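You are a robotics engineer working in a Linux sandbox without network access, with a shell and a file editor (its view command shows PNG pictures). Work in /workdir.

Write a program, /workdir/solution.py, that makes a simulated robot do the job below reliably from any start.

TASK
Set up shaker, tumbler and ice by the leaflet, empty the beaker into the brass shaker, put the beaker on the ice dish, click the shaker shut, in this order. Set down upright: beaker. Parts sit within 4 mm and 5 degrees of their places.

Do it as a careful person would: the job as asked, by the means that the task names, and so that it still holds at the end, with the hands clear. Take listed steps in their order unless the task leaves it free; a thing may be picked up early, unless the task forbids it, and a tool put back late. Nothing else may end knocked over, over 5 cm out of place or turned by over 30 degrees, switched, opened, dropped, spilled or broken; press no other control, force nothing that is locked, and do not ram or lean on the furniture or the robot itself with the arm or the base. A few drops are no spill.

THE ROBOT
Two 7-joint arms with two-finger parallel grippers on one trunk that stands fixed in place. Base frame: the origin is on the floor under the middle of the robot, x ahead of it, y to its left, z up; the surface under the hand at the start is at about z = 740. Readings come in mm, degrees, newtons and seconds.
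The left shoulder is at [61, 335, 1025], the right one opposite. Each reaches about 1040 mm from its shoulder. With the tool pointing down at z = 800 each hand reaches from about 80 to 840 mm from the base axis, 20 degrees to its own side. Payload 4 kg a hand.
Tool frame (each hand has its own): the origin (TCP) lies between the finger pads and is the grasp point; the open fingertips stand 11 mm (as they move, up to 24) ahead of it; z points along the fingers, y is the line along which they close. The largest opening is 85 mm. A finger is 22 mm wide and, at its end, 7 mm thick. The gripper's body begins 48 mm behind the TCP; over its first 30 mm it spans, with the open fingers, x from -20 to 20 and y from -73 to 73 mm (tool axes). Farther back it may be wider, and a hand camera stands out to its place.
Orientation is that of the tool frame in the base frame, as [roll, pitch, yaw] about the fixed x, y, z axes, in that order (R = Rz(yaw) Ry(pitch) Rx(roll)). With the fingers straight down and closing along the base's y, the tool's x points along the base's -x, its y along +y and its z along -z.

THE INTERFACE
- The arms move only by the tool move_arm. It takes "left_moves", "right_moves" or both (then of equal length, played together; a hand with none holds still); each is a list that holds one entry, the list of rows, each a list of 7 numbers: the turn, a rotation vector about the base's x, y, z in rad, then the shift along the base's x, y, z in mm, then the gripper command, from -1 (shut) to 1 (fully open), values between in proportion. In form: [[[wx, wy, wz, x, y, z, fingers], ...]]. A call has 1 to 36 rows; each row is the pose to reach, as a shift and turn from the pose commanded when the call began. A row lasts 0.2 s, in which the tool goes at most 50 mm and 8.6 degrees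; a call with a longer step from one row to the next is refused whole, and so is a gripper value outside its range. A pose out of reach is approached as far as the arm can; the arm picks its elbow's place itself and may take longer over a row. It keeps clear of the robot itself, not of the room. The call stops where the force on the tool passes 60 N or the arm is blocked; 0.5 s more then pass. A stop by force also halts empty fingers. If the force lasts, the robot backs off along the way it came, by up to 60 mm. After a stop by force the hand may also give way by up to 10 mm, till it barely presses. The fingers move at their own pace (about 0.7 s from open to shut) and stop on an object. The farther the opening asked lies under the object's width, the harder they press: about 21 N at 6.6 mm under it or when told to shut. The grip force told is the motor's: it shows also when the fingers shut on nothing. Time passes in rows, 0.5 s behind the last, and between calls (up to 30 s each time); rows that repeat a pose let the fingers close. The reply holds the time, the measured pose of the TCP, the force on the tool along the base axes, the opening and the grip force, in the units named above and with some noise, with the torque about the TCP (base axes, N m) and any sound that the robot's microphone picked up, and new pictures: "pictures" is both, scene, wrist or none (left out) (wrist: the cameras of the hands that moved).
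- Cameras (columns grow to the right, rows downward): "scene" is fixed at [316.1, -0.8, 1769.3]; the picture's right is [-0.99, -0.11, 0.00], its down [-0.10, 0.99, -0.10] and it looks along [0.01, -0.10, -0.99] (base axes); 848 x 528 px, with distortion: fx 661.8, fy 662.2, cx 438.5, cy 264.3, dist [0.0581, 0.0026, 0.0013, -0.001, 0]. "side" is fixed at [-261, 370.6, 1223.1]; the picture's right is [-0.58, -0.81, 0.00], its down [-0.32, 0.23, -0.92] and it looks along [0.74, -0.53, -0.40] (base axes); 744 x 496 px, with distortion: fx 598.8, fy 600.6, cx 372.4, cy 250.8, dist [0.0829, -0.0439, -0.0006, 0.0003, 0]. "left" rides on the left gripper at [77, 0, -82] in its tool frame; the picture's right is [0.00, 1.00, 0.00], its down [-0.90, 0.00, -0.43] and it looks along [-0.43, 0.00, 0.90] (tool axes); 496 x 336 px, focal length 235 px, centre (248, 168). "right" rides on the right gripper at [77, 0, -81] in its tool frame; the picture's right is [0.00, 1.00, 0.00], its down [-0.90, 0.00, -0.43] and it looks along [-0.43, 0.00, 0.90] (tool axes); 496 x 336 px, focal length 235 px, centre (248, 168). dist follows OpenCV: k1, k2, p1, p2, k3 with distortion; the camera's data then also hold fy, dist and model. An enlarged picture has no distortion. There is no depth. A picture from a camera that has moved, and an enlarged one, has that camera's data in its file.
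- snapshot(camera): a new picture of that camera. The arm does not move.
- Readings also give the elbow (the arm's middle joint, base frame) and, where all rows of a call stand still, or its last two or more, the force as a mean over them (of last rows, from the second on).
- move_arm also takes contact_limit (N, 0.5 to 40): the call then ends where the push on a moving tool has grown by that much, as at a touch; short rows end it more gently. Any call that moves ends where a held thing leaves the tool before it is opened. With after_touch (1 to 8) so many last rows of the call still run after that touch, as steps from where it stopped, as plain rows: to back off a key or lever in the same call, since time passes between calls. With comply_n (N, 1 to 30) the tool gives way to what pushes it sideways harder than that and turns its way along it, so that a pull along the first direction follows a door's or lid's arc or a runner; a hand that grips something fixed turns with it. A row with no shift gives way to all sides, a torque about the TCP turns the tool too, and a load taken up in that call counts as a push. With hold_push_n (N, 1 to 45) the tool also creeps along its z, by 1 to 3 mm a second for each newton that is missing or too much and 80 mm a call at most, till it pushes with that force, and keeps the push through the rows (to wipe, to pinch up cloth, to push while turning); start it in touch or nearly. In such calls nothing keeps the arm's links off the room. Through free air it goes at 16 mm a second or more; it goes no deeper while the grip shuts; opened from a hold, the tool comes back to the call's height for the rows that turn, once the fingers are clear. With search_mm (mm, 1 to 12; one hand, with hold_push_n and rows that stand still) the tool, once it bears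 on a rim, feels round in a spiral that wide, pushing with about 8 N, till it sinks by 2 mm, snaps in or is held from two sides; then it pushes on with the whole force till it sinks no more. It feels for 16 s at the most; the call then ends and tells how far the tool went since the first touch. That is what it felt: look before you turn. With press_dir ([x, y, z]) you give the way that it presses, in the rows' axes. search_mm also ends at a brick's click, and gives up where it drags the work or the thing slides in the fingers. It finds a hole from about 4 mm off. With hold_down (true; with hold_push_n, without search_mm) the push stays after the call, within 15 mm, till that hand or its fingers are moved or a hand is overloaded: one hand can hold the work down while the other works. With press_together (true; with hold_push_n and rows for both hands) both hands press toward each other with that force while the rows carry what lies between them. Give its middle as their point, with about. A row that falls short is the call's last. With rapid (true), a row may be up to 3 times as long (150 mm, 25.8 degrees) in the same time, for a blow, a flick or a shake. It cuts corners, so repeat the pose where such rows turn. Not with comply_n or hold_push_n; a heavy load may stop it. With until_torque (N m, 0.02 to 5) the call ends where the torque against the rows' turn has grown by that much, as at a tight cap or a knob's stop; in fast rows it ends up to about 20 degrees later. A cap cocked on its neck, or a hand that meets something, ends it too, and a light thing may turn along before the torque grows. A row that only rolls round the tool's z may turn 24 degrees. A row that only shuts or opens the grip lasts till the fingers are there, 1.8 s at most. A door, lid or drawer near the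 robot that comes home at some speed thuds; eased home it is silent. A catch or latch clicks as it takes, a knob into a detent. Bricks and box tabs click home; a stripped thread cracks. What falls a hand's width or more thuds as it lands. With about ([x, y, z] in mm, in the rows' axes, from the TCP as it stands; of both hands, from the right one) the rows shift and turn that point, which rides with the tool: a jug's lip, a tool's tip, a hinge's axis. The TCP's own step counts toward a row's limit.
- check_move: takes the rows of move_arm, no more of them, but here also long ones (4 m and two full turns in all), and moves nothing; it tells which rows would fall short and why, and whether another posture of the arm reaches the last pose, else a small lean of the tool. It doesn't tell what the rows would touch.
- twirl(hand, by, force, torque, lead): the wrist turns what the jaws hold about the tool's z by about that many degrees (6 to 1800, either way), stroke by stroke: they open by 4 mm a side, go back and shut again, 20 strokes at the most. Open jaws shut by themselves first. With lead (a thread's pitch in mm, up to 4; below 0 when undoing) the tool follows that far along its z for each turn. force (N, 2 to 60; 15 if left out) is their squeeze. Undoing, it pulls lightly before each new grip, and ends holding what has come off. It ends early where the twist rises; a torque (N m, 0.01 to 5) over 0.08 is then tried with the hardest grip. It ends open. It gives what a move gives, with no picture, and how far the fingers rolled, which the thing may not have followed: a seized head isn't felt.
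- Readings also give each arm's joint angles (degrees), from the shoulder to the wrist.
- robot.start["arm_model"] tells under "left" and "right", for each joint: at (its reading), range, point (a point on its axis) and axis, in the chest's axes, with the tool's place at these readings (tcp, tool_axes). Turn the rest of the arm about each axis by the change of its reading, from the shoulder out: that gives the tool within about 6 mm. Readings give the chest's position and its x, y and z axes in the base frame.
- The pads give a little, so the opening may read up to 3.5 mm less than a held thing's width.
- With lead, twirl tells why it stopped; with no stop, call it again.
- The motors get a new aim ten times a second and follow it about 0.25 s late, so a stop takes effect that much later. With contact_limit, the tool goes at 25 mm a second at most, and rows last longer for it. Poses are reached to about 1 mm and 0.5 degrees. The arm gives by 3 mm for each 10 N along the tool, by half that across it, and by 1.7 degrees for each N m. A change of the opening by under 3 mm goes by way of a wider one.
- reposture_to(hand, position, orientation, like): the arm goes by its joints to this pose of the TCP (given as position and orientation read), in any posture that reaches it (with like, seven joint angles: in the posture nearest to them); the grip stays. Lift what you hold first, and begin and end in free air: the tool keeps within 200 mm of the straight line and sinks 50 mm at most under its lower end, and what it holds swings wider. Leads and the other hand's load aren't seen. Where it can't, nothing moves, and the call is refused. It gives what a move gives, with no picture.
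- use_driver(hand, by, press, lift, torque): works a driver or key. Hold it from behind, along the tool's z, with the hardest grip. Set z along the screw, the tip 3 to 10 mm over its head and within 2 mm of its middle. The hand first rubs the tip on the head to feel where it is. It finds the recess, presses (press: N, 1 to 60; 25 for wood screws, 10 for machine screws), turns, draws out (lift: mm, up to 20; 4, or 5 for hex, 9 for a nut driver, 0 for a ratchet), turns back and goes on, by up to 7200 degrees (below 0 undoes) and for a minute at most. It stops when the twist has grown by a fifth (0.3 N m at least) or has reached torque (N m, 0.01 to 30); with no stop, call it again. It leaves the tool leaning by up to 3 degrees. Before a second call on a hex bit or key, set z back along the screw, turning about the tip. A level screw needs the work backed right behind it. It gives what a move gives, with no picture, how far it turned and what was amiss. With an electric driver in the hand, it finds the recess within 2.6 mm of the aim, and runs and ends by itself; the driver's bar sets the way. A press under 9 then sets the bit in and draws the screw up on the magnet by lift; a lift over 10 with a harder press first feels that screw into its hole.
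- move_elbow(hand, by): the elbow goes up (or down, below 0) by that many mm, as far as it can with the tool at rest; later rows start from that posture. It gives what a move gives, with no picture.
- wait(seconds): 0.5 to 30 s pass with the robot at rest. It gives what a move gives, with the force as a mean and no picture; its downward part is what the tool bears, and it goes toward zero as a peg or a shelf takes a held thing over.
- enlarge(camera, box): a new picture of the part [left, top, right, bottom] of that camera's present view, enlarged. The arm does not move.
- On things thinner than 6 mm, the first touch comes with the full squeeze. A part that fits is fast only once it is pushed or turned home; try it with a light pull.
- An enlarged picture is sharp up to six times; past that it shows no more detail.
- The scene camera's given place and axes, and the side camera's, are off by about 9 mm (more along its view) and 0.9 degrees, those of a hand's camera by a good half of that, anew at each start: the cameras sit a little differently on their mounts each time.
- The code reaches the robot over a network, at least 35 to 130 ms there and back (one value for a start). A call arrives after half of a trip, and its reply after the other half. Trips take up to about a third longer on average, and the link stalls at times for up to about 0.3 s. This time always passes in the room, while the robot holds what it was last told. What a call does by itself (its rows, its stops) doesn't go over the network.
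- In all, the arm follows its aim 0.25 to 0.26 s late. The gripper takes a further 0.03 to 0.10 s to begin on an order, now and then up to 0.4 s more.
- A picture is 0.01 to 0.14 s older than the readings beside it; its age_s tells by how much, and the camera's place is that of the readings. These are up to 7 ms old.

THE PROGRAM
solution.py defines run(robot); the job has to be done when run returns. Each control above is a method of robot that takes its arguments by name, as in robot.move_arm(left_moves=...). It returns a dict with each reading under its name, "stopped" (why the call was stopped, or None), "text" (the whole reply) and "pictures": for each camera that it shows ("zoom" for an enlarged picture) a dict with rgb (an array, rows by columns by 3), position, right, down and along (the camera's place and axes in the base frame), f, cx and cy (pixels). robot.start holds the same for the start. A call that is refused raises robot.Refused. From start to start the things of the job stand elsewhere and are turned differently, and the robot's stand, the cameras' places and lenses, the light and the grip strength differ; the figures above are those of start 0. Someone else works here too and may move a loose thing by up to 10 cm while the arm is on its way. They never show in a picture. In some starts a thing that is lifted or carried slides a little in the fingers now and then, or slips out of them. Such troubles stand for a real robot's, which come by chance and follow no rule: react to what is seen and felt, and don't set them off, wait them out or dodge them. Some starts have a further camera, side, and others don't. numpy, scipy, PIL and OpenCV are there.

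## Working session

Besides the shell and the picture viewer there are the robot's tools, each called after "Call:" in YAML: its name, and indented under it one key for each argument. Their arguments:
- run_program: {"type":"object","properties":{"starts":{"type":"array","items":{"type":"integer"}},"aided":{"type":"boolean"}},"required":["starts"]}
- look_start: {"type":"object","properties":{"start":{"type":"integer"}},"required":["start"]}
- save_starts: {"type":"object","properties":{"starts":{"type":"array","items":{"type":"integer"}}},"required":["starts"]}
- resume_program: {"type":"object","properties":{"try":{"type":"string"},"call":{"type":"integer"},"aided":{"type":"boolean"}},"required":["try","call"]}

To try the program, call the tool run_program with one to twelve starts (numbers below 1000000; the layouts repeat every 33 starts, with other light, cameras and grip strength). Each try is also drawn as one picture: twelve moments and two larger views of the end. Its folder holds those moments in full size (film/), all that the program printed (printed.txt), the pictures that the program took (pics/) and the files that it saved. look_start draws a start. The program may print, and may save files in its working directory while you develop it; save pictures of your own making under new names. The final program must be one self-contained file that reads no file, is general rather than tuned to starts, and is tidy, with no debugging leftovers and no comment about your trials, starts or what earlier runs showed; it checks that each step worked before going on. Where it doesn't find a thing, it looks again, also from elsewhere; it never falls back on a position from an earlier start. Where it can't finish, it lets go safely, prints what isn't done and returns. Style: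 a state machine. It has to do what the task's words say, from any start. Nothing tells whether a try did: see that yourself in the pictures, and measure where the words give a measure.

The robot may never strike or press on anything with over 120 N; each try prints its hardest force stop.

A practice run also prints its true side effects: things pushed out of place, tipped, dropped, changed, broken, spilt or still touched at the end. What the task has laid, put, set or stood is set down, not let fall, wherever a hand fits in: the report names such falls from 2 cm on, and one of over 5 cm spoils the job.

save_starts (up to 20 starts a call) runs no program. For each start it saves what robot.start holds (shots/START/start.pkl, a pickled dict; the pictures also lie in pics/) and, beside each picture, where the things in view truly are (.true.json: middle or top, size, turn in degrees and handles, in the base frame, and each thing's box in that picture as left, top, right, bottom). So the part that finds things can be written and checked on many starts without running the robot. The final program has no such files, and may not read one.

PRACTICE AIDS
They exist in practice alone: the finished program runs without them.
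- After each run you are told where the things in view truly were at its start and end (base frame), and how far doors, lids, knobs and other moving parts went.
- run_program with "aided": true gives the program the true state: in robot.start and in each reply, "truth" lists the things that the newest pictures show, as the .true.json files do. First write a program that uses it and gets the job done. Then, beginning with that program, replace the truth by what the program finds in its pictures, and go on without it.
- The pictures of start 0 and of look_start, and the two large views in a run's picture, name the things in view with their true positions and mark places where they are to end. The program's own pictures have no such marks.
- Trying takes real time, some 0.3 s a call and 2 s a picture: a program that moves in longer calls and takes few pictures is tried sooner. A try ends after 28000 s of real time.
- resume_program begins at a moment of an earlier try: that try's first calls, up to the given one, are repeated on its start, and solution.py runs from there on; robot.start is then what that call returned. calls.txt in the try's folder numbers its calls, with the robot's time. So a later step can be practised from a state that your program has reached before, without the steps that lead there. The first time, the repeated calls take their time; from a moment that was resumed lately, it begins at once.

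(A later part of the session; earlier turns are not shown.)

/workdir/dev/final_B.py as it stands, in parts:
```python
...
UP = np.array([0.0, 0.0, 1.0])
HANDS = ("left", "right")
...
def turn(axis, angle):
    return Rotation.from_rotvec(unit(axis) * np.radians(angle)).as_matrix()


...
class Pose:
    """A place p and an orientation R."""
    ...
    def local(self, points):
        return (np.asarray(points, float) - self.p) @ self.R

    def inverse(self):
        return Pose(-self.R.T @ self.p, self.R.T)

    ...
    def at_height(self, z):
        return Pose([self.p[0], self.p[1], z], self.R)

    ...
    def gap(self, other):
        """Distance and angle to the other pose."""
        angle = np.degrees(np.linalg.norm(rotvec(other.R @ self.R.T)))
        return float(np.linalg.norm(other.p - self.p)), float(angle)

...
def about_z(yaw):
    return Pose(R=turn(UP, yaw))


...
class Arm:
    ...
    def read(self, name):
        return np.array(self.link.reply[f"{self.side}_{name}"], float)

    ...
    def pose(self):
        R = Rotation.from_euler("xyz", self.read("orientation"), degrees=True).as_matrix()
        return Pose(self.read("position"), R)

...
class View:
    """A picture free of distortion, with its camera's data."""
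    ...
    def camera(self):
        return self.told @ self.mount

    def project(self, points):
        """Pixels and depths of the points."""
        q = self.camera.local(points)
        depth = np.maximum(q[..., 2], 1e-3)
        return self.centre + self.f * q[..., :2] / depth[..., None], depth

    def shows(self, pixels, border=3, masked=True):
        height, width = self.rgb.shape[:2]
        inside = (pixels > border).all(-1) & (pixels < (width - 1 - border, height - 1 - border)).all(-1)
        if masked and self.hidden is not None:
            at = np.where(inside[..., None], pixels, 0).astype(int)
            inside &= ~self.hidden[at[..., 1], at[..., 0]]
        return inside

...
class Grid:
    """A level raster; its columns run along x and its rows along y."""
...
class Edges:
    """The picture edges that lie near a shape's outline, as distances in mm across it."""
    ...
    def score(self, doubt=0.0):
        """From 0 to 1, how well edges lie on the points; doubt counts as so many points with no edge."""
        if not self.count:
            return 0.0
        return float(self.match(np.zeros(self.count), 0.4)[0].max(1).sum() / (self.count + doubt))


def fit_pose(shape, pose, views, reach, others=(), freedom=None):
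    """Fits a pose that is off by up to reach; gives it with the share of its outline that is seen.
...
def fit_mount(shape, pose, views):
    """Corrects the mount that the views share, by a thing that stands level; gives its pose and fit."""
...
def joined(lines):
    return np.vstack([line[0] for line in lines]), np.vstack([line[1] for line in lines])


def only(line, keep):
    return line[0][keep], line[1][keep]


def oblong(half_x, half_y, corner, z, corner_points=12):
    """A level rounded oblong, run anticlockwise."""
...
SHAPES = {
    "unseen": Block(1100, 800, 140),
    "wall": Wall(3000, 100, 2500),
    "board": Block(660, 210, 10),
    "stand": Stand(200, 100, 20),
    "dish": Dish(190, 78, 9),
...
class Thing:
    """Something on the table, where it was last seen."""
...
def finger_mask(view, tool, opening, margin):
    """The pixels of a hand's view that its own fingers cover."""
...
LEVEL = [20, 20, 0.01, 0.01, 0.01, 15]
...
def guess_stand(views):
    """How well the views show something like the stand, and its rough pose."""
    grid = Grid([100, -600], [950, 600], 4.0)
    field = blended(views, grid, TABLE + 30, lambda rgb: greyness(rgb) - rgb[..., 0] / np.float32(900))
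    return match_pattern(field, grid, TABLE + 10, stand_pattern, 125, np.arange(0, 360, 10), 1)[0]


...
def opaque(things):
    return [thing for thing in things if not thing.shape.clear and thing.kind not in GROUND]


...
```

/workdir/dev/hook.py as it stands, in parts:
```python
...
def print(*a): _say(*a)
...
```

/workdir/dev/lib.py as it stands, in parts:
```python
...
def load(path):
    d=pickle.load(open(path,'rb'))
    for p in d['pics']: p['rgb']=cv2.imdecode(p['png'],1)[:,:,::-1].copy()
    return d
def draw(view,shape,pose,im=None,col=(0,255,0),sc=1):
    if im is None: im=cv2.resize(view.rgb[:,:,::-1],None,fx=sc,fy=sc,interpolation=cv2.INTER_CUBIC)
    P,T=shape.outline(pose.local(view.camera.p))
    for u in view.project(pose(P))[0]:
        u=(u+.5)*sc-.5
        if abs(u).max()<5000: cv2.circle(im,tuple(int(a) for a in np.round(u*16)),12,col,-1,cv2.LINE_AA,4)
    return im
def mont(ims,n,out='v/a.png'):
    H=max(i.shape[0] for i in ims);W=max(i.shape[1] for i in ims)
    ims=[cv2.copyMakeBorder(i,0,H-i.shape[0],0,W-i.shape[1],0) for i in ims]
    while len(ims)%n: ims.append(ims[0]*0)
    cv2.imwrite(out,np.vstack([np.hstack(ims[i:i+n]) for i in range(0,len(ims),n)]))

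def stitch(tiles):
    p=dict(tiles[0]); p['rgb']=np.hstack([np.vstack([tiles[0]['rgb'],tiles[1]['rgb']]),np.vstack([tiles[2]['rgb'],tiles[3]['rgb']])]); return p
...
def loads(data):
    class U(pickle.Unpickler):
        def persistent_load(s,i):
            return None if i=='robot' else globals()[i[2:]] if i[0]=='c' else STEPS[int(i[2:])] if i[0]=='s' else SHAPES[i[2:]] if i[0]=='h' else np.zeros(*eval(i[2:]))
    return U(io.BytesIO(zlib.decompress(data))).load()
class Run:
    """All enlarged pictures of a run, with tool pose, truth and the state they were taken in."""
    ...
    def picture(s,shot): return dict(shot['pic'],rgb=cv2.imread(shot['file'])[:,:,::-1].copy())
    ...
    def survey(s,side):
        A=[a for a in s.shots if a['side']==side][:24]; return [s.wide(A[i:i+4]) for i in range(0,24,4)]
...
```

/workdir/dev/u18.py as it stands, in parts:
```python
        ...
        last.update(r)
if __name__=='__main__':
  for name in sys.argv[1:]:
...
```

View /workdir/v/a.png

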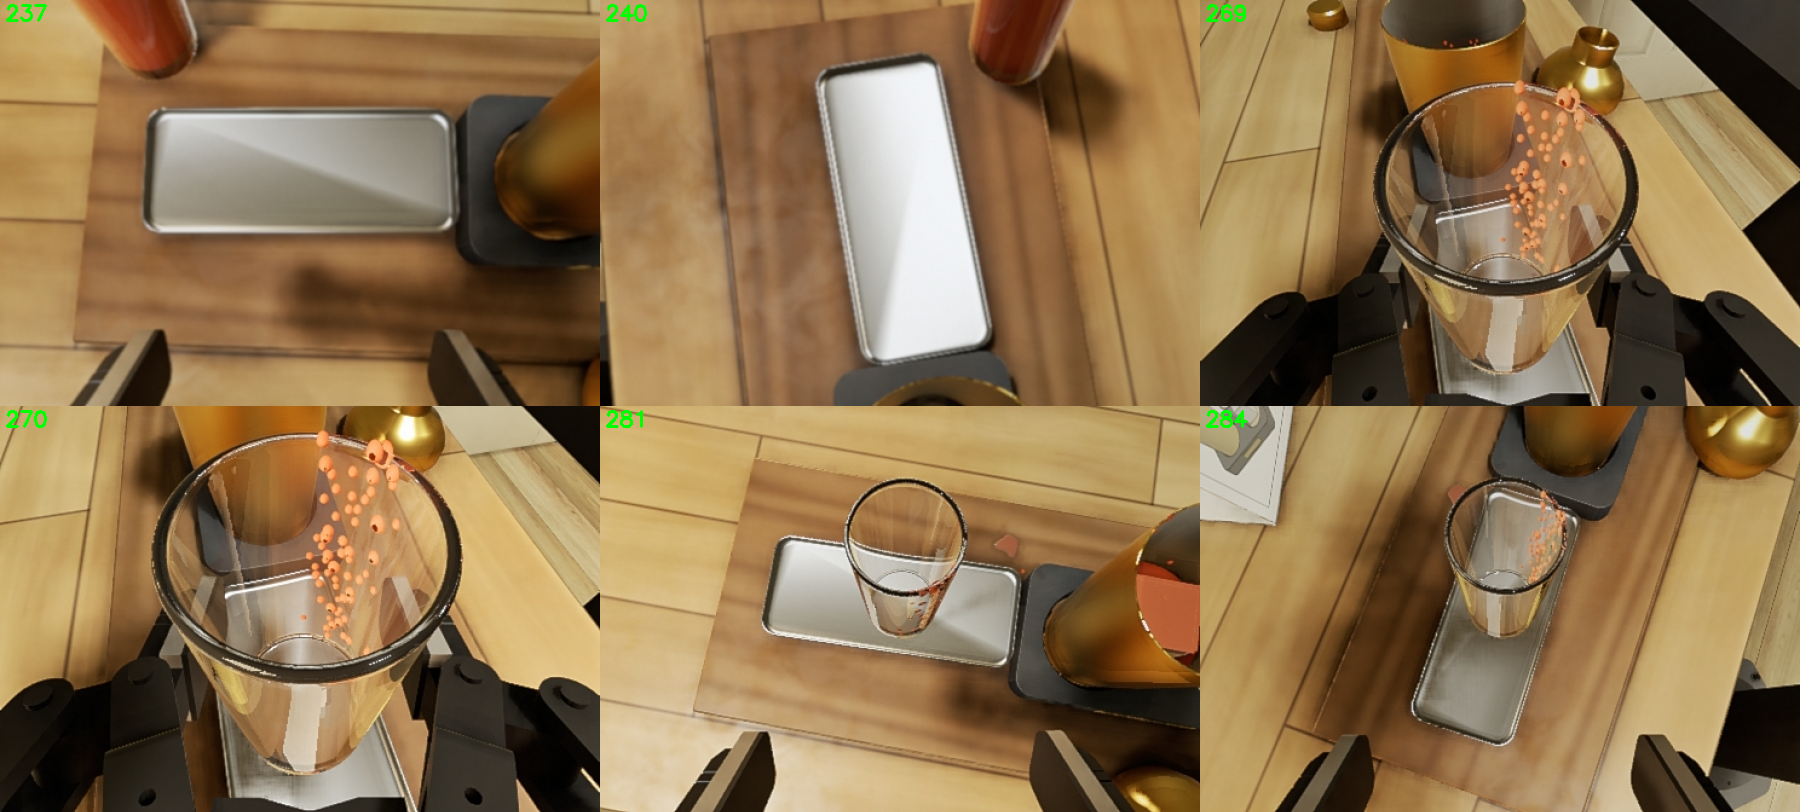

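```bash
cd /workdir && cat dev/u6.py; echo ----; cat dev/t63.py; echo ----; for d in runs/04[6-9]* runs/05[3-7]* runs/03[1236]*; do [ -f $d/log.txt ] && grep -h "     dish" $d/log.txt | sed "s|^|$(basename $d) |"; done | awk '{print}' | cut -c1-110 | head -120
```

```text
from lib import *
for name in ('032_start155','033_start188','033_start221'):
    r=Run(name); j=loads(r.ck[0][3]); others=[j.scene[n] for n in ('stand','board','leaflet')]
    sets=[(r.survey('right')+r.survey('left'),j.scene['stand'].pose.p+[50,0,0],np.array([290,480]))]
    if name.endswith('221'):
        A=[s for s in r.shots if s['state']=='look_again' and s['call']<302]
        sets+=[([r.wide(A[k+i:k+i+4]) for i in (0,4,8)],np.array([349,91,765.]),190) for k in range(0,len(A),12)]
    for V,m,h in sets:
        t=Search(V,m,h).find('dish',others)[0]; C=np.array([348.5,91,752.])
        g=Thing('dish',*fit_pose(t.shape,grounded(t,others),V,3,opaque(others),LEVEL))
        W=[v.warmth_only() for v in V]
        w=Thing('dish',*fit_pose(DishByWarmth(190,78,9),t.pose,W,5,opaque(others),[20,20,6,5,5,10]))
        gw=Thing('dish',*fit_pose(DishByWarmth(190,78,9),grounded(w,others),W,3,opaque(others),LEVEL))
        print(name,*[f'{a.centre-C} t{a.pose.tilt:.1f} {a.score:.2f} |' for a in (t,g,w,gw)])
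----
from lib import *
D=pickle.load(open('data/dish.pkl','rb'))
data=[]
for d in D:
    V=[]
    for p,t in zip(d['pics'],d['tools']):
        v=View(p,Pose(*d['mount'])); v.hidden=finger_mask(v,Pose(*t),d['width'],2.5); V.append(v)
    T=d['T']; data.append((V,Pose([*T['centre'][:2],T['centre'][2]-4],turn(UP,T['yaw']))))
class M(Dish):
    def __init__(s,f,c=0.04): super().__init__(190,78,9); s.f=f; s.contrast=c
    def outline(s,eye): return s.f(eye)
def far(l,eye): return only(l,facing(l,eye)<0)
def near(l,eye): return only(l,facing(l,eye)>0)
def test(name,f,c=0.04):
    rng=np.random.default_rng(1); E=[];S=[]
    for V,p in data:
        for k in range(2):
            q,s=fit_pose(M(f,c),p.shifted([*rng.normal(0,1.2,2),0]),V,5,freedom=LEVEL); E.append((q.p-p.p)[:2]); S.append(s)
    E=np.array(E); print(name,'mean',E.mean(0),'rms',np.sqrt((E**2).mean(0)),'max',np.linalg.norm(E,axis=1).max().round(1),'score',np.mean(S).round(2),flush=True)
o=lambda d,z:oblong(95+d,39+d,14+d,z)

raw=[[v.rgb for v in V] for V,p in data]
def chroma(k,add):
    for (V,p),R in zip(data,raw):
        for v,rgb in zip(V,R):
            c=rgb.astype(np.float32); w=(c[...,0]-c[...,2])/(c[...,0]+c[...,2]+add)
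            v.rgb=np.repeat((np.exp(np.clip(w,0.03,k)/k)*60)[...,None],3,2); v._slopes=None

for k,add in ((0.25,10),(0.32,10)):
  chroma(k,add)
  for d,z in [(.3,7.5),(.5,7.5),(.5,8),(.8,7.5),(.8,7),(1.1,7)]: test((k,add,d,z),lambda e:o(d,z),0.1)
----
046_start308      dish 0.73 err[-0.7 -0.4  0.5] t0/0 rel [0. 0.]
046_start308      dish 0.60 err[-0.7 -0.3  0.5] t0/0 rel [ 0.4 -0.8]
046_start314      dish 0.68 err[1.3 0.  0.5] t0/0 rel [ 0. -0.]
046_start314      dish 0.54 err[1.2 0.3 0.5] t0/0 rel [ 0.4 -1.1]
046_start319      dish 0.58 err[ 0.7 -0.1  0.5] t0/0 rel [ 0. -0.]
046_start319      dish 0.53 err[0.9 0.3 0.5] t0/0 rel [ 0.6 -2.2]
046_start320      dish 0.45 err[-0.2  0.9  0.5] t0/0 rel [0. 0.]
046_start320      dish 0.32 err[-0.3  1.   0.5] t0/0 rel [-0.3 -0.6]
046_start323      dish 0.65 err[0.7 0.3 0.5] t0/0 rel [-0. -0.]
046_start323      dish 0.51 err[0.8 0.7 0.5] t0/0 rel [-0.6 -1.5]
046_start332      dish 0.72 err[-0.2 -1.1  0.5] t0/0 rel [-0.  0.]
046_start332      dish 0.59 err[-0.5 -1.3  0.5] t0/0 rel [-0.6 -1.9]
047_start309      dish 0.66 err[0.1 1.5 0.5] t0/0 rel [-0.  -0.1]
047_start309      dish 0.49 err[0.2 1.4 0.5] t0/0 rel [-0.8 -0.7]
047_start310      dish 0.64 err[0.9 1.  0.5] t0/0 rel [ 0. -0.]
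047_start310      dish 0.52 err[1.  1.2 0.5] t0/0 rel [1.2 0.9]
047_start314      dish 0.64 err[ 1.5 -0.1  0.5] t0/0 rel [-0. -0.]
047_start314      dish 0.54 err[1.1 0.1 0.5] t0/0 rel [ 1.4 -0.1]
047_start325      dish 0.62 err[0.3 1.  0.5] t0/0 rel [-0. -0.]
047_start325      dish 0.53 err[0.2 1.2 0.5] t0/0 rel [0.1 0.1]
047_start327      dish 0.70 err[-0.3  0.2  0.5] t0/0 rel [0. 0.]
047_start327      dish 0.55 err[-0.5  0.1  0.5] t0/0 rel [-1.  -1.8]
047_start353      dish 0.66 err[0.8 0.3 0.5] t0/0 rel [0. 0.]
047_start353      dish 0.49 err[0.4 0.5 0.5] t0/0 rel [-0.6 -0.3]
047_start356      dish 0.55 err[-0.6  0.5  0.5] t0/0 rel [-0. -0.]
047_start356      dish 0.44 err[-0.8  0.1  0.5] t0/0 rel [-0.1 -0.9]
053_start331      dish 0.53 err[0.1 0.9 0.5] t0/0 rel [-0. -0.]
053_start331      dish 0.41 err[0.2 1.  0.5] t0/0 rel [-0.7 -0.3]
053_start334      dish 0.61 err[-0.1  1.3  0.5] t0/0 rel [0. 0.]
053_start334      dish 0.48 err[-0.4  1.3  0.5] t0/0 rel [ 1.2 -0.4]
053_start337      dish 0.57 err[-1.5  0.   0.5] t0/0 rel [-0.  0.]
053_start337      dish 0.33 err[-1.   0.4  0.5] t0/0 rel [-1.1 -1.6]
053_start341      dish 0.46 err[ 1.2 -0.6  0.5] t0/0 rel [-0.  0.]
053_start341      dish 0.42 err[ 1.1 -0.6  0.5] t0/0 rel [-0.3 -0.5]
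053_start345      dish 0.71 err[-0.  -0.4  0.5] t0/0 rel [0. 0.]
053_start345      dish 0.55 err[ 0.  -0.2  0.5] t0/0 rel [-0.5  0. ]
053_start348      dish 0.70 err[-1.1  0.3  0.5] t0/0 rel [0. 0.]
053_start348      dish 0.55 err[-0.7  0.5  0.5] t0/0 rel [-0.7 -0.6]
053_start357      dish 0.68 err[-0.8 -0.7  0.5] t0/0 rel [0. 0.]
053_start357      dish 0.54 err[-1.  -0.4  0.5] t0/0 rel [ 0.  -1.6]
057_start338      dish 0.51 err[0.1 1.  0.5] t0/0 rel [-0.2  0. ]
057_start338      dish 0.37 err[-0.5  1.1  0.5] t0/0 rel [-0.3 -2. ]
057_start365      dish 0.70 err[-0.5  0.9  0.5] t0/0 rel [0. 0.]
057_start365      dish 0.60 err[-0.7  0.9  0.5] t0/0 rel [-0.2 -1.8]
057_start371      dish 0.52 err[-0.  -0.1  0.5] t0/0 rel [-0. -0.]
057_start371      dish 0.40 err[-0.1 -0.   0.5] t0/0 rel [-1.1 -0.4]
057_start376      dish 0.52 err[0.9 0.9 0.5] t0/0 rel [ 0. -0.]
057_start376      dish 0.43 err[0.8 1.4 0.5] t0/0 rel [-0.9 -1. ]
057_start383      dish 0.74 err[ 0.9 -0.7  0.5] t0/0 rel [0. 0.]
057_start383      dish 0.52 err[1.1 0.1 0.5] t0/0 rel [ 0.7 -1.4]
057_start387      dish 0.68 err[ 1.1 -0.9  0.5] t0/0 rel [ 0. -0.]
057_start387      dish 0.52 err[ 1.2 -1.1  0.5] t0/0 rel [ 0.4 -0.4]
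057_start404      dish 0.55 err[-0.3 -0.6  0.5] t0/0 rel [ 0. -0.]
057_start404      dish 0.44 err[ 0.8 -0.6  0.5] t0/0 rel [0.5 0.4]
031_start108      dish 0.65 err[ 0.5 -0.1  0.5] t0/0 rel [-0.  -0.6]
031_start108      dish 0.58 err[0.3 0.7 0.5] t0/0 rel [ 0.  -0.8]
031_start113      dish 0.58 err[-0.4  0.4  0.5] t0/0 rel [-0.6 -0.8]
031_start113      dish 0.51 err[-0.3  0.4  0.5] t0/0 rel [0.4 0.5]
031_start114      dish 0.63 err[-0.6  1.3  0.5] t0/0 rel [ 0.1 -0.2]
031_start114      dish 0.49 err[-0.8  1.3  0.5] t0/0 rel [0.6 0.3]
031_start117      dish 0.58 err[0.5 0.6 0.5] t0/0 rel [-1.2 -0.7]
031_start117      dish 0.50 err[0.6 0.7 0.5] t0/0 rel [-0.6 -0.3]
031_start118      dish 0.69 err[0.6 0.6 0.5] t0/0 rel [-3.1 -0.4]
031_start118      dish 0.50 err[0.5 0.7 0.5] t0/0 rel [ 0.6 -1.5]
031_start119      dish 0.71 err[ 0.4 -0.7  0.5] t0/0 rel [ 1.1 -0.4]
031_start119      dish 0.53 err[ 1.4 -0.   0.5] t0/0 rel [ 0.1 -1.8]
031_start120      dish 0.65 err[-0.2 -0.5  0.5] t0/0 rel [-0.6 -0.7]
031_start120      dish 0.47 err[-0.3 -0.6  0.5] t0/0 rel [0.2 0. ]
032_start138      dish 0.69 err[-0.5 -0.3  0.5] t0/0 rel [ 1.6 -0.6]
032_start138      dish 0.53 err[ 0.3 -1.8  0.5] t0/0 rel [-0.7  0.7]
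032_start139      dish 0.62 err[ 1.6 -0.4  0.5] t0/0 rel [ 0.5 -0.2]
032_start139      dish 0.49 err[ 1.8 -0.4  0.5] t0/0 rel [ 0.4 -0.9]
032_start140      dish 0.45 err[-1.3 -0.2  0.5] t0/0 rel [-0.5 -0.9]
032_start140      dish 0.36 err[-1.7 -0.1  0.5] t0/0 rel [-0.3  0.2]
032_start144      dish 0.59 err[ 0.8 -0.1  0.5] t0/0 rel [ 0.6 -0.6]
032_start144      dish 0.49 err[ 0.8 -0.3  0.5] t0/0 rel [-0.  -0.9]
032_start149      dish 0.61 err[-0.7  1.   0.5] t0/0 rel [ 0.7 -0.1]
032_start149      dish 0.41 err[-0.8  1.4  0.5] t0/0 rel [0.1 0.3]
032_start154      dish 0.57 err[1.1 1.  0.5] t0/0 rel [-1.1 -0.3]
032_start154      dish 0.47 err[1.4 1.  0.5] t0/0 rel [-0.9 -1.6]
032_start155      dish 0.49 err[-0.4 -0.2  0.5] t0/0 rel [-0.9 -0.5]
032_start155      dish 0.37 err[-0.5  0.3  0.5] t0/0 rel [-0.3  0.4]
032_start155      dish 0.37 err[-0.5  0.2  0.5] t0/0 rel [-1.9 -1. ]
032_start155      dish 0.43 err[-0.6  0.3  0.5] t0/0 rel [ 2.1 -0.1]
033_start156      dish 0.62 err[-0.6 -0.9  0.5] t0/0 rel [ 0.  -0.1]
033_start156      dish 0.43 err[-0.5 -0.9  0.5] t0/0 rel [-0.7 -2.3]
033_start158      dish 0.53 err[-1.2  0.1  0.5] t0/0 rel [ 1.5 -0.9]
033_start158      dish 0.37 err[-1.   0.   0.5] t0/0 rel [0.  0.6]
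033_start159      dish 0.60 err[ 1.  -0.2  0.5] t0/0 rel [ 1.1 -1.1]
033_start159      dish 0.42 err[1.1 0.1 0.5] t0/0 rel [ 0.7 -0.4]
033_start160      dish 0.54 err[-0.9  0.8  0.5] t0/0 rel [1.1 0.1]
033_start160      dish 0.39 err[-1.2  0.6  0.5] t0/0 rel [0.9 0.4]
033_start160      dish 0.42 err[-1.1  0.3  0.5] t0/0 rel [ 1.4 -1. ]
033_start163      dish 0.49 err[-1.1 -0.3  0.5] t0/0 rel [-1.6 -0.8]
033_start163      dish 0.38 err[-1.  -0.2  0.5] t0/0 rel [ 0.  -1.2]
033_start188      dish 0.63 err[1.1 1.4 0.5] t0/0 rel [ 0.8 -1.1]
033_start188      dish 0.46 err[0.8 1.6 0.5] t0/0 rel [ 0.1 -0. ]
033_start221      dish 0.43 err[-0.7 -0.9 -6.6] t9/9 rel [2.4 2.2]
036_start133      dish 0.74 err[-0.7 -1.2  0.5] t0/0 rel [0. 0.]
036_start133      dish 0.59 err[-0.9 -1.3  0.5] t0/0 rel [-0.7 -0.8]
036_start134      dish 0.57 err[-0.8 -0.8  0.5] t0/0 rel [-0. -0.]
036_start134      dish 0.50 err[ 0.  -0.5  0.5] t0/0 rel [-1.3 -1.2]
036_start136      dish 0.70 err[-0.3  1.1  0.5] t0/0 rel [ 0. -0.]
036_start136      dish 0.53 err[-0.4  1.5  0.5] t0/0 rel [-1.3 -1.3]
036_start142      dish 0.56 err[ 0.4 -1.1  0.5] t0/0 rel [ 0. -0.]
036_start142      dish 0.44 err[ 0.4 -1.2  0.5] t0/0 rel [ 1.5 -0.9]
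036_start182      dish 0.61 err[-0.7 -0.5  0.5] t0/0 rel [ 0. -0.]
036_start182      dish 0.41 err[-1.1 -0.6  0.5] t0/0 rel [-0.1 -0.3]
036_start254      dish 0.58 err[0.3 1.2 0.5] t0/0 rel [0. 0.]
036_start254      dish 0.47 err[0.3 1.4 0.5] t0/0 rel [-0.3 -1.6]
036_start287      dish 0.66 err[ 0.6 -0.1  0.5] t0/0 rel [-0. -0.]
036_start287      dish 0.53 err[0.5 0.1 0.5] t0/0 rel [-0.4 -0.7]
```

```bash
cd /workdir && cat > dev/v1.py <<'E'
from lib import *
import json
out=[]
for d in sorted(glob.glob('/workdir/runs/*/log.pkl')):
    name=d.split('/')[-2]
    if name<'025': continue
    try: r=Run(name)
    except Exception as e: print(name,'x',e); continue
    groups={}
    for s in r.shots:
        if s['state']=='check' and s['ck'][2] in ('dish','beaker') and s['file']: groups.setdefault(s['ck'][0],[]).append(s)
    for k,S in groups.items():
        T=[t for s in S for t in s['truth'] if t['name']=='ice dish']
        if not T or T[0]['tilt']>2: continue
        try: j=loads(S[0]['ck'][3])
        except Exception as e: print(name,'y',e); continue
        if 'dish' not in j.scene.things: continue
        if any(np.linalg.norm(np.array(s['pic']['position'])-json.load(open(s['file'][:-3]+'json'))['position'])>1 for s in S): print(name,'mismatch'); continue
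        m=getattr(j,S[0]['side']).mount
        out.append(dict(name=name,what=S[0]['ck'][2],pics=[(s['pic'],s['file'],(s['tool'].p,s['tool'].R),s['width']) for s in S[:2]],mount=(m.p,m.R),T=T[0],
            others=[(t.kind,t.pose.p,t.pose.R) for n,t in j.scene.things.items()],prior=(j.scene['dish'].pose.p,j.scene['dish'].pose.R)))
print(len(out))
# unaided runs
CAM=Pose([77,0,-82],Rotation.from_matrix(np.column_stack([[0,1,0],[-.9,0,-.43],[-.43,0,.9]])).as_matrix())
def pic(f):
    p=json.load(open(f[:-3]+'json')); return dict(p,rgb=cv2.imread(f)[:,:,::-1].copy())
name='058_start412'; F=sorted(glob.glob(f'/workdir/runs/{name}/pics/*_zoom.png')); M={}
for side,A in (('right',F[:24]),('left',F[24:48])):
    m=Pose(); V=[]
    for i in range(0,24,4):
        v=View(stitch([pic(f) for f in A[i:i+4]]),m); v.hidden=finger_mask(v,v.told@CAM.inverse(),85,7); V.append(v)
    st,sc=fit_mount(SHAPES['stand'],Pose([518,-120,750],turn(UP,90)),V); print(side,st.p,sc,m.p); M[side]=m
for what,side,cs in (('dish','right',(237,240)),('beaker','left',(281,284))):
    P=[]
    for c in cs:
        f=f'/workdir/runs/{name}/pics/{c}_zoom.png'; p=pic(f); t=View(p).told@CAM.inverse(); del p['rgb']; P.append((p,f,(t.p,t.R),85))
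    out.append(dict(name=name,what=what,pics=P,mount=(M[side].p,M[side].R),T=dict(centre=[522,77,754],yaw=-88,tilt=0),others=[('stand',st.p,st.R),('board',st.at_height(740).p,st.R),('shaker',np.array([519,-73,758]),np.eye(3))],prior=(np.array([522,69,750.]),turn(UP,-88))))
pickle.dump(out,open('/workdir/data/dish2.pkl','wb'))
E
cd dev && python v1.py
```

```text
164
right [ 518.21 -120.71  750.  ] 0.3958144572690403 [-0.58  0.26 -1.36]
left [ 518.64 -120.09  750.  ] 0.40892296766213204 [-1.38  2.39 -6.13]
```

```bash
cd /workdir && cat > dev/v2.py <<'E'
from lib import *
import json
CAM=Pose([77,0,-82],Rotation.from_matrix(np.column_stack([[0,1,0],[-.9,0,-.43],[-.43,0,.9]])).as_matrix())
def pic(f):
    p=json.load(open(f[:-3]+'json')); return dict(p,rgb=cv2.imread(f)[:,:,::-1].copy())
for d in sorted(sum([glob.glob(f'/workdir/runs/{a}*') for a in sys.argv[1:]],[])):
    F=sorted(glob.glob(f'{d}/pics/*_zoom.png'),key=lambda f:int(f.split('/')[-1].split('_')[0])); line=d.split('/')[-1]
    if len(F)<48: continue
    for side,A in (('right',F[:24]),('left',F[24:48])):
        m=Pose(); V=[]
        for i in range(0,24,4):
            v=View(stitch([pic(f) for f in A[i:i+4]]),m); v.hidden=finger_mask(v,v.told@CAM.inverse(),85,7); V.append(v)
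        g=guess_stand(V)[1]; S=[]
        for yaw in (0,180):
            m.p,m.R=np.zeros(3),np.eye(3); S.append(fit_mount(SHAPES['stand'],g@about_z(yaw),V)[1])
        line+=f' | {max(S):.2f} {min(S):.2f}'
    print(line,flush=True)
E
cd dev && time python v2.py 058 054 057 053
```

```text
053_start331 | 0.40 0.32 | 0.36 0.21
053_start334 | 0.46 0.34 | 0.36 0.23
053_start337 | 0.48 0.35 | 0.37 0.25
053_start341 | 0.49 0.36 | 0.40 0.24
053_start345 | 0.42 0.31 | 0.39 0.24
053_start348 | 0.46 0.34 | 0.41 0.24
053_start357 | 0.44 0.34 | 0.40 0.25
054_start400 | 0.46 0.31 | 0.40 0.24
054_start401 | 0.45 0.34 | 0.37 0.27
054_start402 | 0.43 0.33 | 0.39 0.25
054_start403 | 0.47 0.35 | 0.37 0.26
054_start404 | 0.22 0.20 | 0.24 0.19
054_start405 | 0.43 0.31 | 0.36 0.25
054_start406 | 0.40 0.30 | 0.21 0.18
057_start338 | 0.47 0.37 | 0.35 0.24
057_start365 | 0.40 0.31 | 0.35 0.23
057_start371 | 0.46 0.34 | 0.33 0.20
057_start376 | 0.44 0.33 | 0.34 0.21
057_start383 | 0.44 0.33 | 0.39 0.24
057_start387 | 0.47 0.34 | 0.40 0.28
057_start404 | 0.22 0.19 | 0.36 0.23
058_start407 | 0.44 0.32 | 0.39 0.27
058_start408 | 0.46 0.35 | 0.36 0.23
058_start409 | 0.46 0.32 | 0.19 0.17
058_start410 | 0.46 0.34 | 0.18 0.17
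058_start411 | 0.47 0.34 | 0.38 0.26
058_start412 | 0.40 0.28 | 0.41 0.28
058_start413 | 0.43 0.32 | 0.39 0.26
real	1m11.508s
user	1m0.629s
sys	0m4.290s
```

```bash
cd /workdir/dev && cat > v3.py <<'E'
from lib import *
import json
r=Run('053_start331')
s=r.shots[0]; print(s['pic'],json.load(open(s['file'][:-3]+'json')),cv2.imread(s['file']).shape,s['box'])
print([ (s['side'],s['call']) for s in r.shots[:52]])
for side in HANDS:
    V=r.survey(side); print(side,fit_mount(SHAPES['stand'],r.job.scene['stand'].pose,V)[1], V[0].mount.p)
CAM=Pose([77,0,-82],Rotation.from_matrix(np.column_stack([[0,1,0],[-.9,0,-.43],[-.43,0,.9]])).as_matrix())
t=View(r.picture(s)).told@CAM.inverse(); print(t.gap(s['tool']))
E
python v3.py
```

```text
{'position': array([ 524.3, -345.8, 1148.7]), 'right': array([-0.99, -0.17,  0.  ]), 'down': array([-0.17,  0.97,  0.18]), 'along': array([-0.03,  0.18, -0.98]), 'f': 469.6, 'cx': 496.0, 'cy': 336.0, 'age_s': 0.046} {'position': [524.3, -345.8, 1148.7], 'right': [-0.9853, -0.1705, 0.003], 'down': [-0.1673, 0.9696, 0.1782], 'along': [-0.0332, 0.1751, -0.984], 'f': 469.6, 'cx': 496.0, 'cy': 336.0, 'age_s': 0.046} (336, 496, 3) [0, 0, 248, 168]
[('right', 11), ('right', 12), ('right', 13), ('right', 14), ('right', 17), ('right', 18), ('right', 19), ('right', 20), ('right', 23), ('right', 24), ('right', 25), ('right', 26), ('right', 29), ('right', 30), ('right', 31), ('right', 32), ('right', 35), ('right', 36), ('right', 37), ('right', 38), ('right', 41), ('right', 42), ('right', 43), ('right', 44), ('left', 49), ('left', 50), ('left', 51), ('left', 52), ('left', 55), ('left', 56), ('left', 57), ('left', 58), ('left', 61), ('left', 62), ('left', 63), ('left', 64), ('left', 67), ('left', 68), ('left', 69), ('left', 70), ('left', 73), ('left', 74), ('left',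 75), ('left', 76), ('left', 79), ('left', 80), ('left', 81), ('left', 82), ('left', 85), ('left', 88), ('left', 91), ('left', 94)]
left 0.8019554894162578 [-3.7   4.12  5.24]
right 0.7243397298044976 [ -4.82   0.15 -12.71]
(1.4005241986357584, 0.08133681776382484)
```

```bash
cd /workdir/dev && python - <<'E'
s=open('lib.py').read()
s+='''
import json
CAM=Pose([77,0,-82],Rotation.from_matrix(np.column_stack([[0,1,0],[-.9,0,-.43],[-.43,0,.9]])).as_matrix())
def pic(f):
    p=json.load(open(f[:-3]+'json')); return dict(p,rgb=cv2.imread(f)[:,:,::-1].copy())
def stitch(P): return dict(P[0],rgb=np.vstack([np.hstack([P[0]['rgb'],P[1]['rgb']]),np.hstack([P[2]['rgb'],P[3]['rgb']])]))
'''
open('lib.py','w').write(s)
E
python v1.py && cat > v4.py <<'E'
from lib import *
D=pickle.load(open('/workdir/data/dish2.pkl','rb'))
def views(d):
    V=[]
    for p,f,t,w in d['pics']:
        v=View(dict(p,rgb=cv2.imread(f)[:,:,::-1].copy()),Pose(*d['mount'])); v.hidden=finger_mask(v,Pose(*t),w,2.5); V.append(v)
    return V
def truth(d): T=d['T']; return Pose([*T['centre'][:2],T['centre'][2]-4],turn(UP,T['yaw']))
def others(d): return [Thing(k,Pose(p,R)) for k,p,R in d['others']]
if __name__=='__main__':
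    ims=[]
    for d in D[-2:]+D[::27]:
        for v in views(d):
            T=truth(d); g=Grid([-110,-55],[110,55],0.5)
            # rectified in the dish frame at z=6
            X,Y=np.meshgrid(np.arange(-110,110,.5),np.arange(-52,52,.5)); u=v.project(T(np.dstack([X,Y,X*0+6])))[0].astype(np.float32)
            im=cv2.remap(v.rgb[:,:,::-1],u,None,cv2.INTER_CUBIC); e=T.local(v.camera.p)
            cv2.putText(im,f"{d['name'][-3:]} {e.round()}",(60,100),0,.5,(0,0,255),1)
            for x in (-95,95): cv2.line(im,(int((x+110)*2),0),(int((x+110)*2),25),(0,255,0),1)
            for y in (-39,39): cv2.line(im,(0,int((y+52)*2)),(25,int((y+52)*2)),(0,255,0),1)
            ims.append(im)
    mont(ims,4,'/workdir/v/a.png')
E
python v4.py
```

```text
164
right [ 518.09 -120.87  750.  ] 0.7030420805502191 [ 0.18 -0.67 -0.21]
left [ 518.51 -120.06  750.  ] 0.8441119606381062 [-1.49  2.86 -6.18]
```

View /workdir/v/a.png

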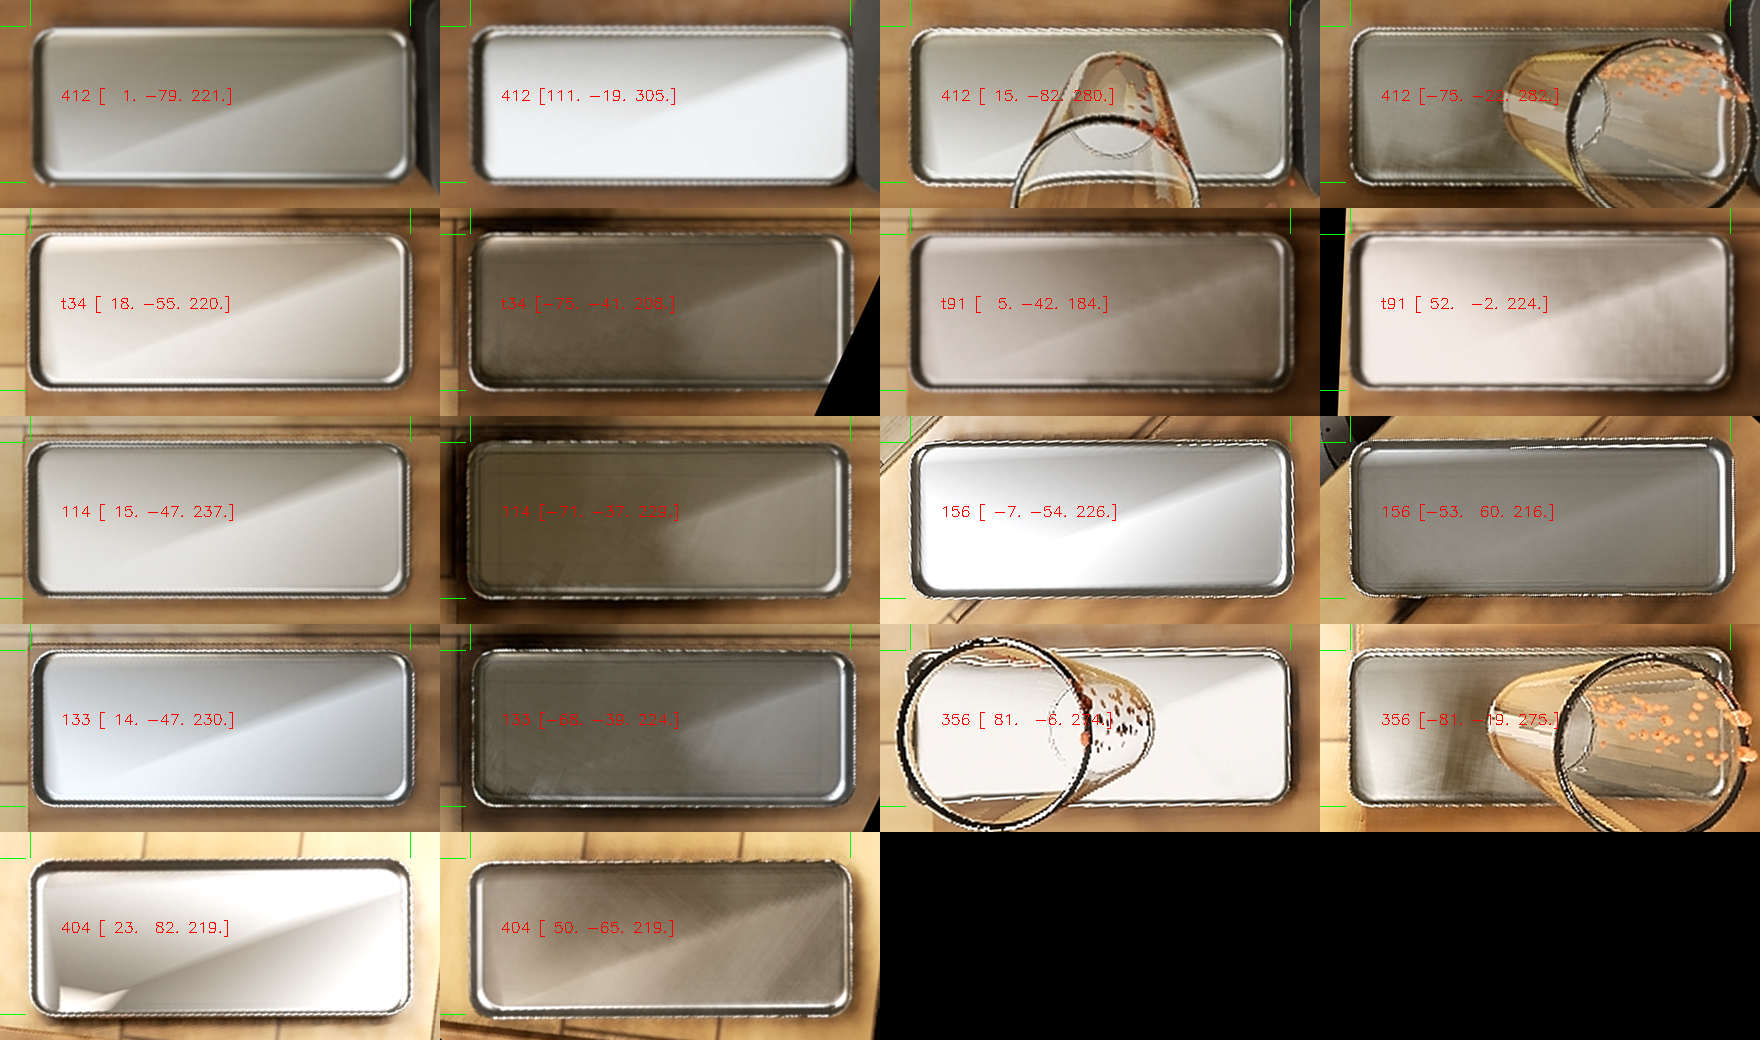

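```bash
cd /workdir/dev && cat > v5.py <<'E'
from v4 import *
# mean colour edge strength across the ends and the sides, in the dish frame
xs=np.arange(78,104,.5); PE=[];PS=[]
for d in D[::2]:
    if d['what']!='dish': continue
    V=views(d); T=fit_pose(SHAPES['dish'],truth(d),V,2,freedom=LEVEL)[0]
    for v in V:
        e=T.local(v.camera.p)
        for s in (1,-1):
            X,Y=np.meshgrid(xs*s,np.arange(-22,22,1.)); u=v.project(T(np.dstack([X,Y,X*0+5])))[0].astype(np.float32)
            if not v.shows(u).all(): continue
            im=np.log(cv2.remap(v.rgb,u,None,cv2.INTER_CUBIC).astype(float)+25).mean(0); g=np.linalg.norm(np.gradient(im,axis=0),axis=1); PE.append(g**2/(g**2+.05**2))
            X,Y=np.meshgrid(np.arange(-70,70,2.),(xs-56)*s,indexing='ij'); u=v.project(T(np.dstack([X,Y,X*0+5])))[0].astype(np.float32)
            if not v.shows(u).all(): continue
            im=np.log(cv2.remap(v.rgb,u,None,cv2.INTER_CUBIC).astype(float)+25).mean(0); g=np.linalg.norm(np.gradient(im,axis=0),axis=1); PS.append(g**2/(g**2+.05**2))
for x,a,b in zip(xs,np.mean(PE,0),np.mean(PS,0)): print(x,'%.2f'%a,'|',x-56,'%.2f'%b)
E
python v5.py | paste - - - -
```

```text
78.0 0.03 | 22.0 0.03	78.5 0.03 | 22.5 0.02	79.0 0.02 | 23.0 0.03	79.5 0.03 | 23.5 0.03
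80.0 0.03 | 24.0 0.02	80.5 0.03 | 24.5 0.02	81.0 0.02 | 25.0 0.01	81.5 0.03 | 25.5 0.01
82.0 0.02 | 26.0 0.02	82.5 0.02 | 26.5 0.02	83.0 0.02 | 27.0 0.02	83.5 0.02 | 27.5 0.02
84.0 0.02 | 28.0 0.02	84.5 0.03 | 28.5 0.03	85.0 0.03 | 29.0 0.03	85.5 0.04 | 29.5 0.04
86.0 0.04 | 30.0 0.04	86.5 0.06 | 30.5 0.05	87.0 0.08 | 31.0 0.08	87.5 0.14 | 31.5 0.11
88.0 0.28 | 32.0 0.18	88.5 0.39 | 32.5 0.25	89.0 0.51 | 33.0 0.27	89.5 0.57 | 33.5 0.34
90.0 0.66 | 34.0 0.45	90.5 0.67 | 34.5 0.52	91.0 0.67 | 35.0 0.51	91.5 0.82 | 35.5 0.61
92.0 0.82 | 36.0 0.76	92.5 0.80 | 36.5 0.84	93.0 0.77 | 37.0 0.89	93.5 0.67 | 37.5 0.81
94.0 0.63 | 38.0 0.84	94.5 0.73 | 38.5 0.90	95.0 0.89 | 39.0 0.91	95.5 0.90 | 39.5 0.92
96.0 0.92 | 40.0 0.90	96.5 0.88 | 40.5 0.79	97.0 0.77 | 41.0 0.69	97.5 0.65 | 41.5 0.59
98.0 0.57 | 42.0 0.45	98.5 0.48 | 42.5 0.42	99.0 0.39 | 43.0 0.41	99.5 0.31 | 43.5 0.40
100.0 0.24 | 44.0 0.40	100.5 0.25 | 44.5 0.46	101.0 0.27 | 45.0 0.49	101.5 0.26 | 45.5 0.45
102.0 0.23 | 46.0 0.41	102.5 0.19 | 46.5 0.37	103.0 0.17 | 47.0 0.36	103.5 0.17 | 47.5 0.35
```

```bash
cd /workdir/dev && cat > v6.py <<'E'
from v4 import *
class Rim(Dish):
    by_warmth=False
    def __init__(s,lines,c): super().__init__(190,78,9); s.l=joined(lines); s.contrast=c
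    def outline(s,eye): return s.l
def ends(l): return only(l,abs(l[0][:,0])>80)
M={'two':Rim([oblong(96,39.6,14.5,5),oblong(92,36.7,11,5)],.05),
   'twoE':Rim([ends(oblong(96,39.6,14.5,5)),ends(oblong(92,36.7,11,5))],.05),
   'oneE':Rim([ends(oblong(95.7,39.6,14.5,5))],.05),
   'twoE.1':Rim([ends(oblong(96,39.6,14.5,5)),ends(oblong(92,36.7,11,5))],.1)}
shifts=np.arange(-14,14.1,.5); R={k:[] for k in M}; W=[]; base=[]
for d in D:
    V=views(d); T=truth(d); hid=opaque(others(d))
    hid=[h for h in hid if h.kind!='beaker']
    F=fit_pose(SHAPES['dish'],T,V,2,hid,freedom=LEVEL)[0]; base.append(T.local(F.p)[:2])
    P=[F@Pose([x,0,0]) for x in shifts]
    W.append([Edges(SHAPES['dish'],p,V,2,hid).score() for p in P])
    for k in M: R[k].append([Edges(M[k],p,V,2,hid).score() for p in P])
pickle.dump((shifts,R,W,base),open('/tmp/v6.pkl','wb'))
E
time python v6.py; cat > v7.py <<'E'
import pickle,numpy as np
np.set_printoptions(precision=2,suppress=True,linewidth=200)
shifts,R,W,base=pickle.load(open('/tmp/v6.pkl','rb')); W=np.array(W); R={k:np.array(v) for k,v in R.items()}
near=abs(shifts)<=2; far=abs(shifts)>=3.5
print(np.abs(base).max(0))
def rep(n,S):
    m=S[:,near].max(1)-S[:,far].max(1); x=shifts[S.argmax(1)]
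    print(n,'margin',np.sort(m)[:6],'med %.3f'%np.median(m),'412:',m[-2:],'err',np.sort(abs(x))[-6:])
rep('W',W)
for k in R:
    rep(k,R[k]); rep(k+'+W',R[k]+W); rep(k+'+3W',R[k]+3*W)
E
python v7.py
```

```text
[1.73 1.83]
W margin [-0.01 -0.   -0.    0.    0.01  0.02] med 0.093 412: [-0.01 -0.  ] err [0.5 0.5 2.  4.  5.  5.5]
two margin [-0.    0.01  0.01  0.01  0.02  0.02] med 0.058 412: [0.07 0.06] err [ 1.5  1.5  1.5  1.5  3.  13.5]
two+W margin [-0.    0.02  0.02  0.03  0.05  0.05] med 0.134 412: [0.06 0.03] err [ 1.   1.   1.   1.   1.  13.5]
two+3W margin [-0.01  0.    0.02  0.04  0.04  0.07] med 0.316 412: [ 0.02 -0.01] err [0.5 0.5 0.5 0.5 2.  5. ]
twoE margin [-0.27  0.03  0.04  0.05  0.05  0.06] med 0.167 412: [0.19 0.16] err [ 1.5  1.5  1.5  1.5  1.5 12.5]
twoE+W margin [-0.26  0.07  0.08  0.08  0.1   0.1 ] med 0.241 412: [0.21 0.14] err [ 1.   1.   1.5  1.5  1.5 12.5]
twoE+3W margin [-0.23  0.08  0.08  0.09  0.14  0.16] med 0.400 412: [0.17 0.09] err [ 1.   1.   1.   1.   1.5 12.5]
oneE margin [-0.14 -0.09 -0.07 -0.05 -0.03 -0.02] med 0.136 412: [0.14 0.05] err [ 5.   5.   5.5  5.5  5.5 14. ]
oneE+W margin [-0.08 -0.04 -0.04 -0.01  0.    0.01] med 0.224 412: [0.13 0.03] err [2.5 2.5 3.5 5.5 5.5 5.5]
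oneE+3W margin [-0.01  0.    0.04  0.05  0.05  0.05] med 0.387 412: [ 0.11 -0.01] err [1.  1.  1.5 2.  2.5 5.5]
twoE.1 margin [-0.26  0.04  0.06  0.06  0.07  0.07] med 0.169 412: [0.19 0.16] err [ 1.5  1.5  1.5  1.5  1.5 12.5]
twoE.1+W margin [-0.24  0.08  0.09  0.09  0.12  0.12] med 0.241 412: [0.2  0.14] err [ 1.   1.   1.5  1.5  1.5 12.5]
twoE.1+3W margin [-0.22  0.08  0.08  0.08  0.15  0.15] med 0.399 412: [0.15 0.08] err [ 1.   1.   1.   1.   1.5 12.5]
real	1m27.096s
user	1m25.991s
sys	0m0.533s
```

```bash
cd /workdir/dev && cat > v8.py <<'E'
from v4 import *
shifts,R,W,base=pickle.load(open('/tmp/v6.pkl','rb')); W=np.array(W); S=np.array(R['twoE.1'])+W
near=abs(shifts)<=2; far=abs(shifts)>=3.5; m=S[:,near].max(1)-S[:,far].max(1); ims=[]
for k in np.argsort(m)[:6]:
    d=D[k]; print(d['name'],d['what'],m[k].round(2),W[k].max().round(2),S[k].max().round(2))
    for v in views(d):
        im=v.rgb[:,:,::-1].copy(); im=draw(v,SHAPES['dish'],truth(d)); cv2.putText(im,d['name'],(5,20),0,.6,(0,0,255),2); ims.append(im)
mont(ims,4,'/workdir/v/a.png')
E
python v8.py
```

```text
027_start66 dish -0.24 0.94 1.18
027_start82 dish 0.08 0.71 1.22
032_start155 dish 0.09 0.54 0.98
025_start46 beaker 0.09 0.48 1.03
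031_start117 dish 0.12 0.64 1.2
033_start159 beaker 0.12 0.47 0.93
```

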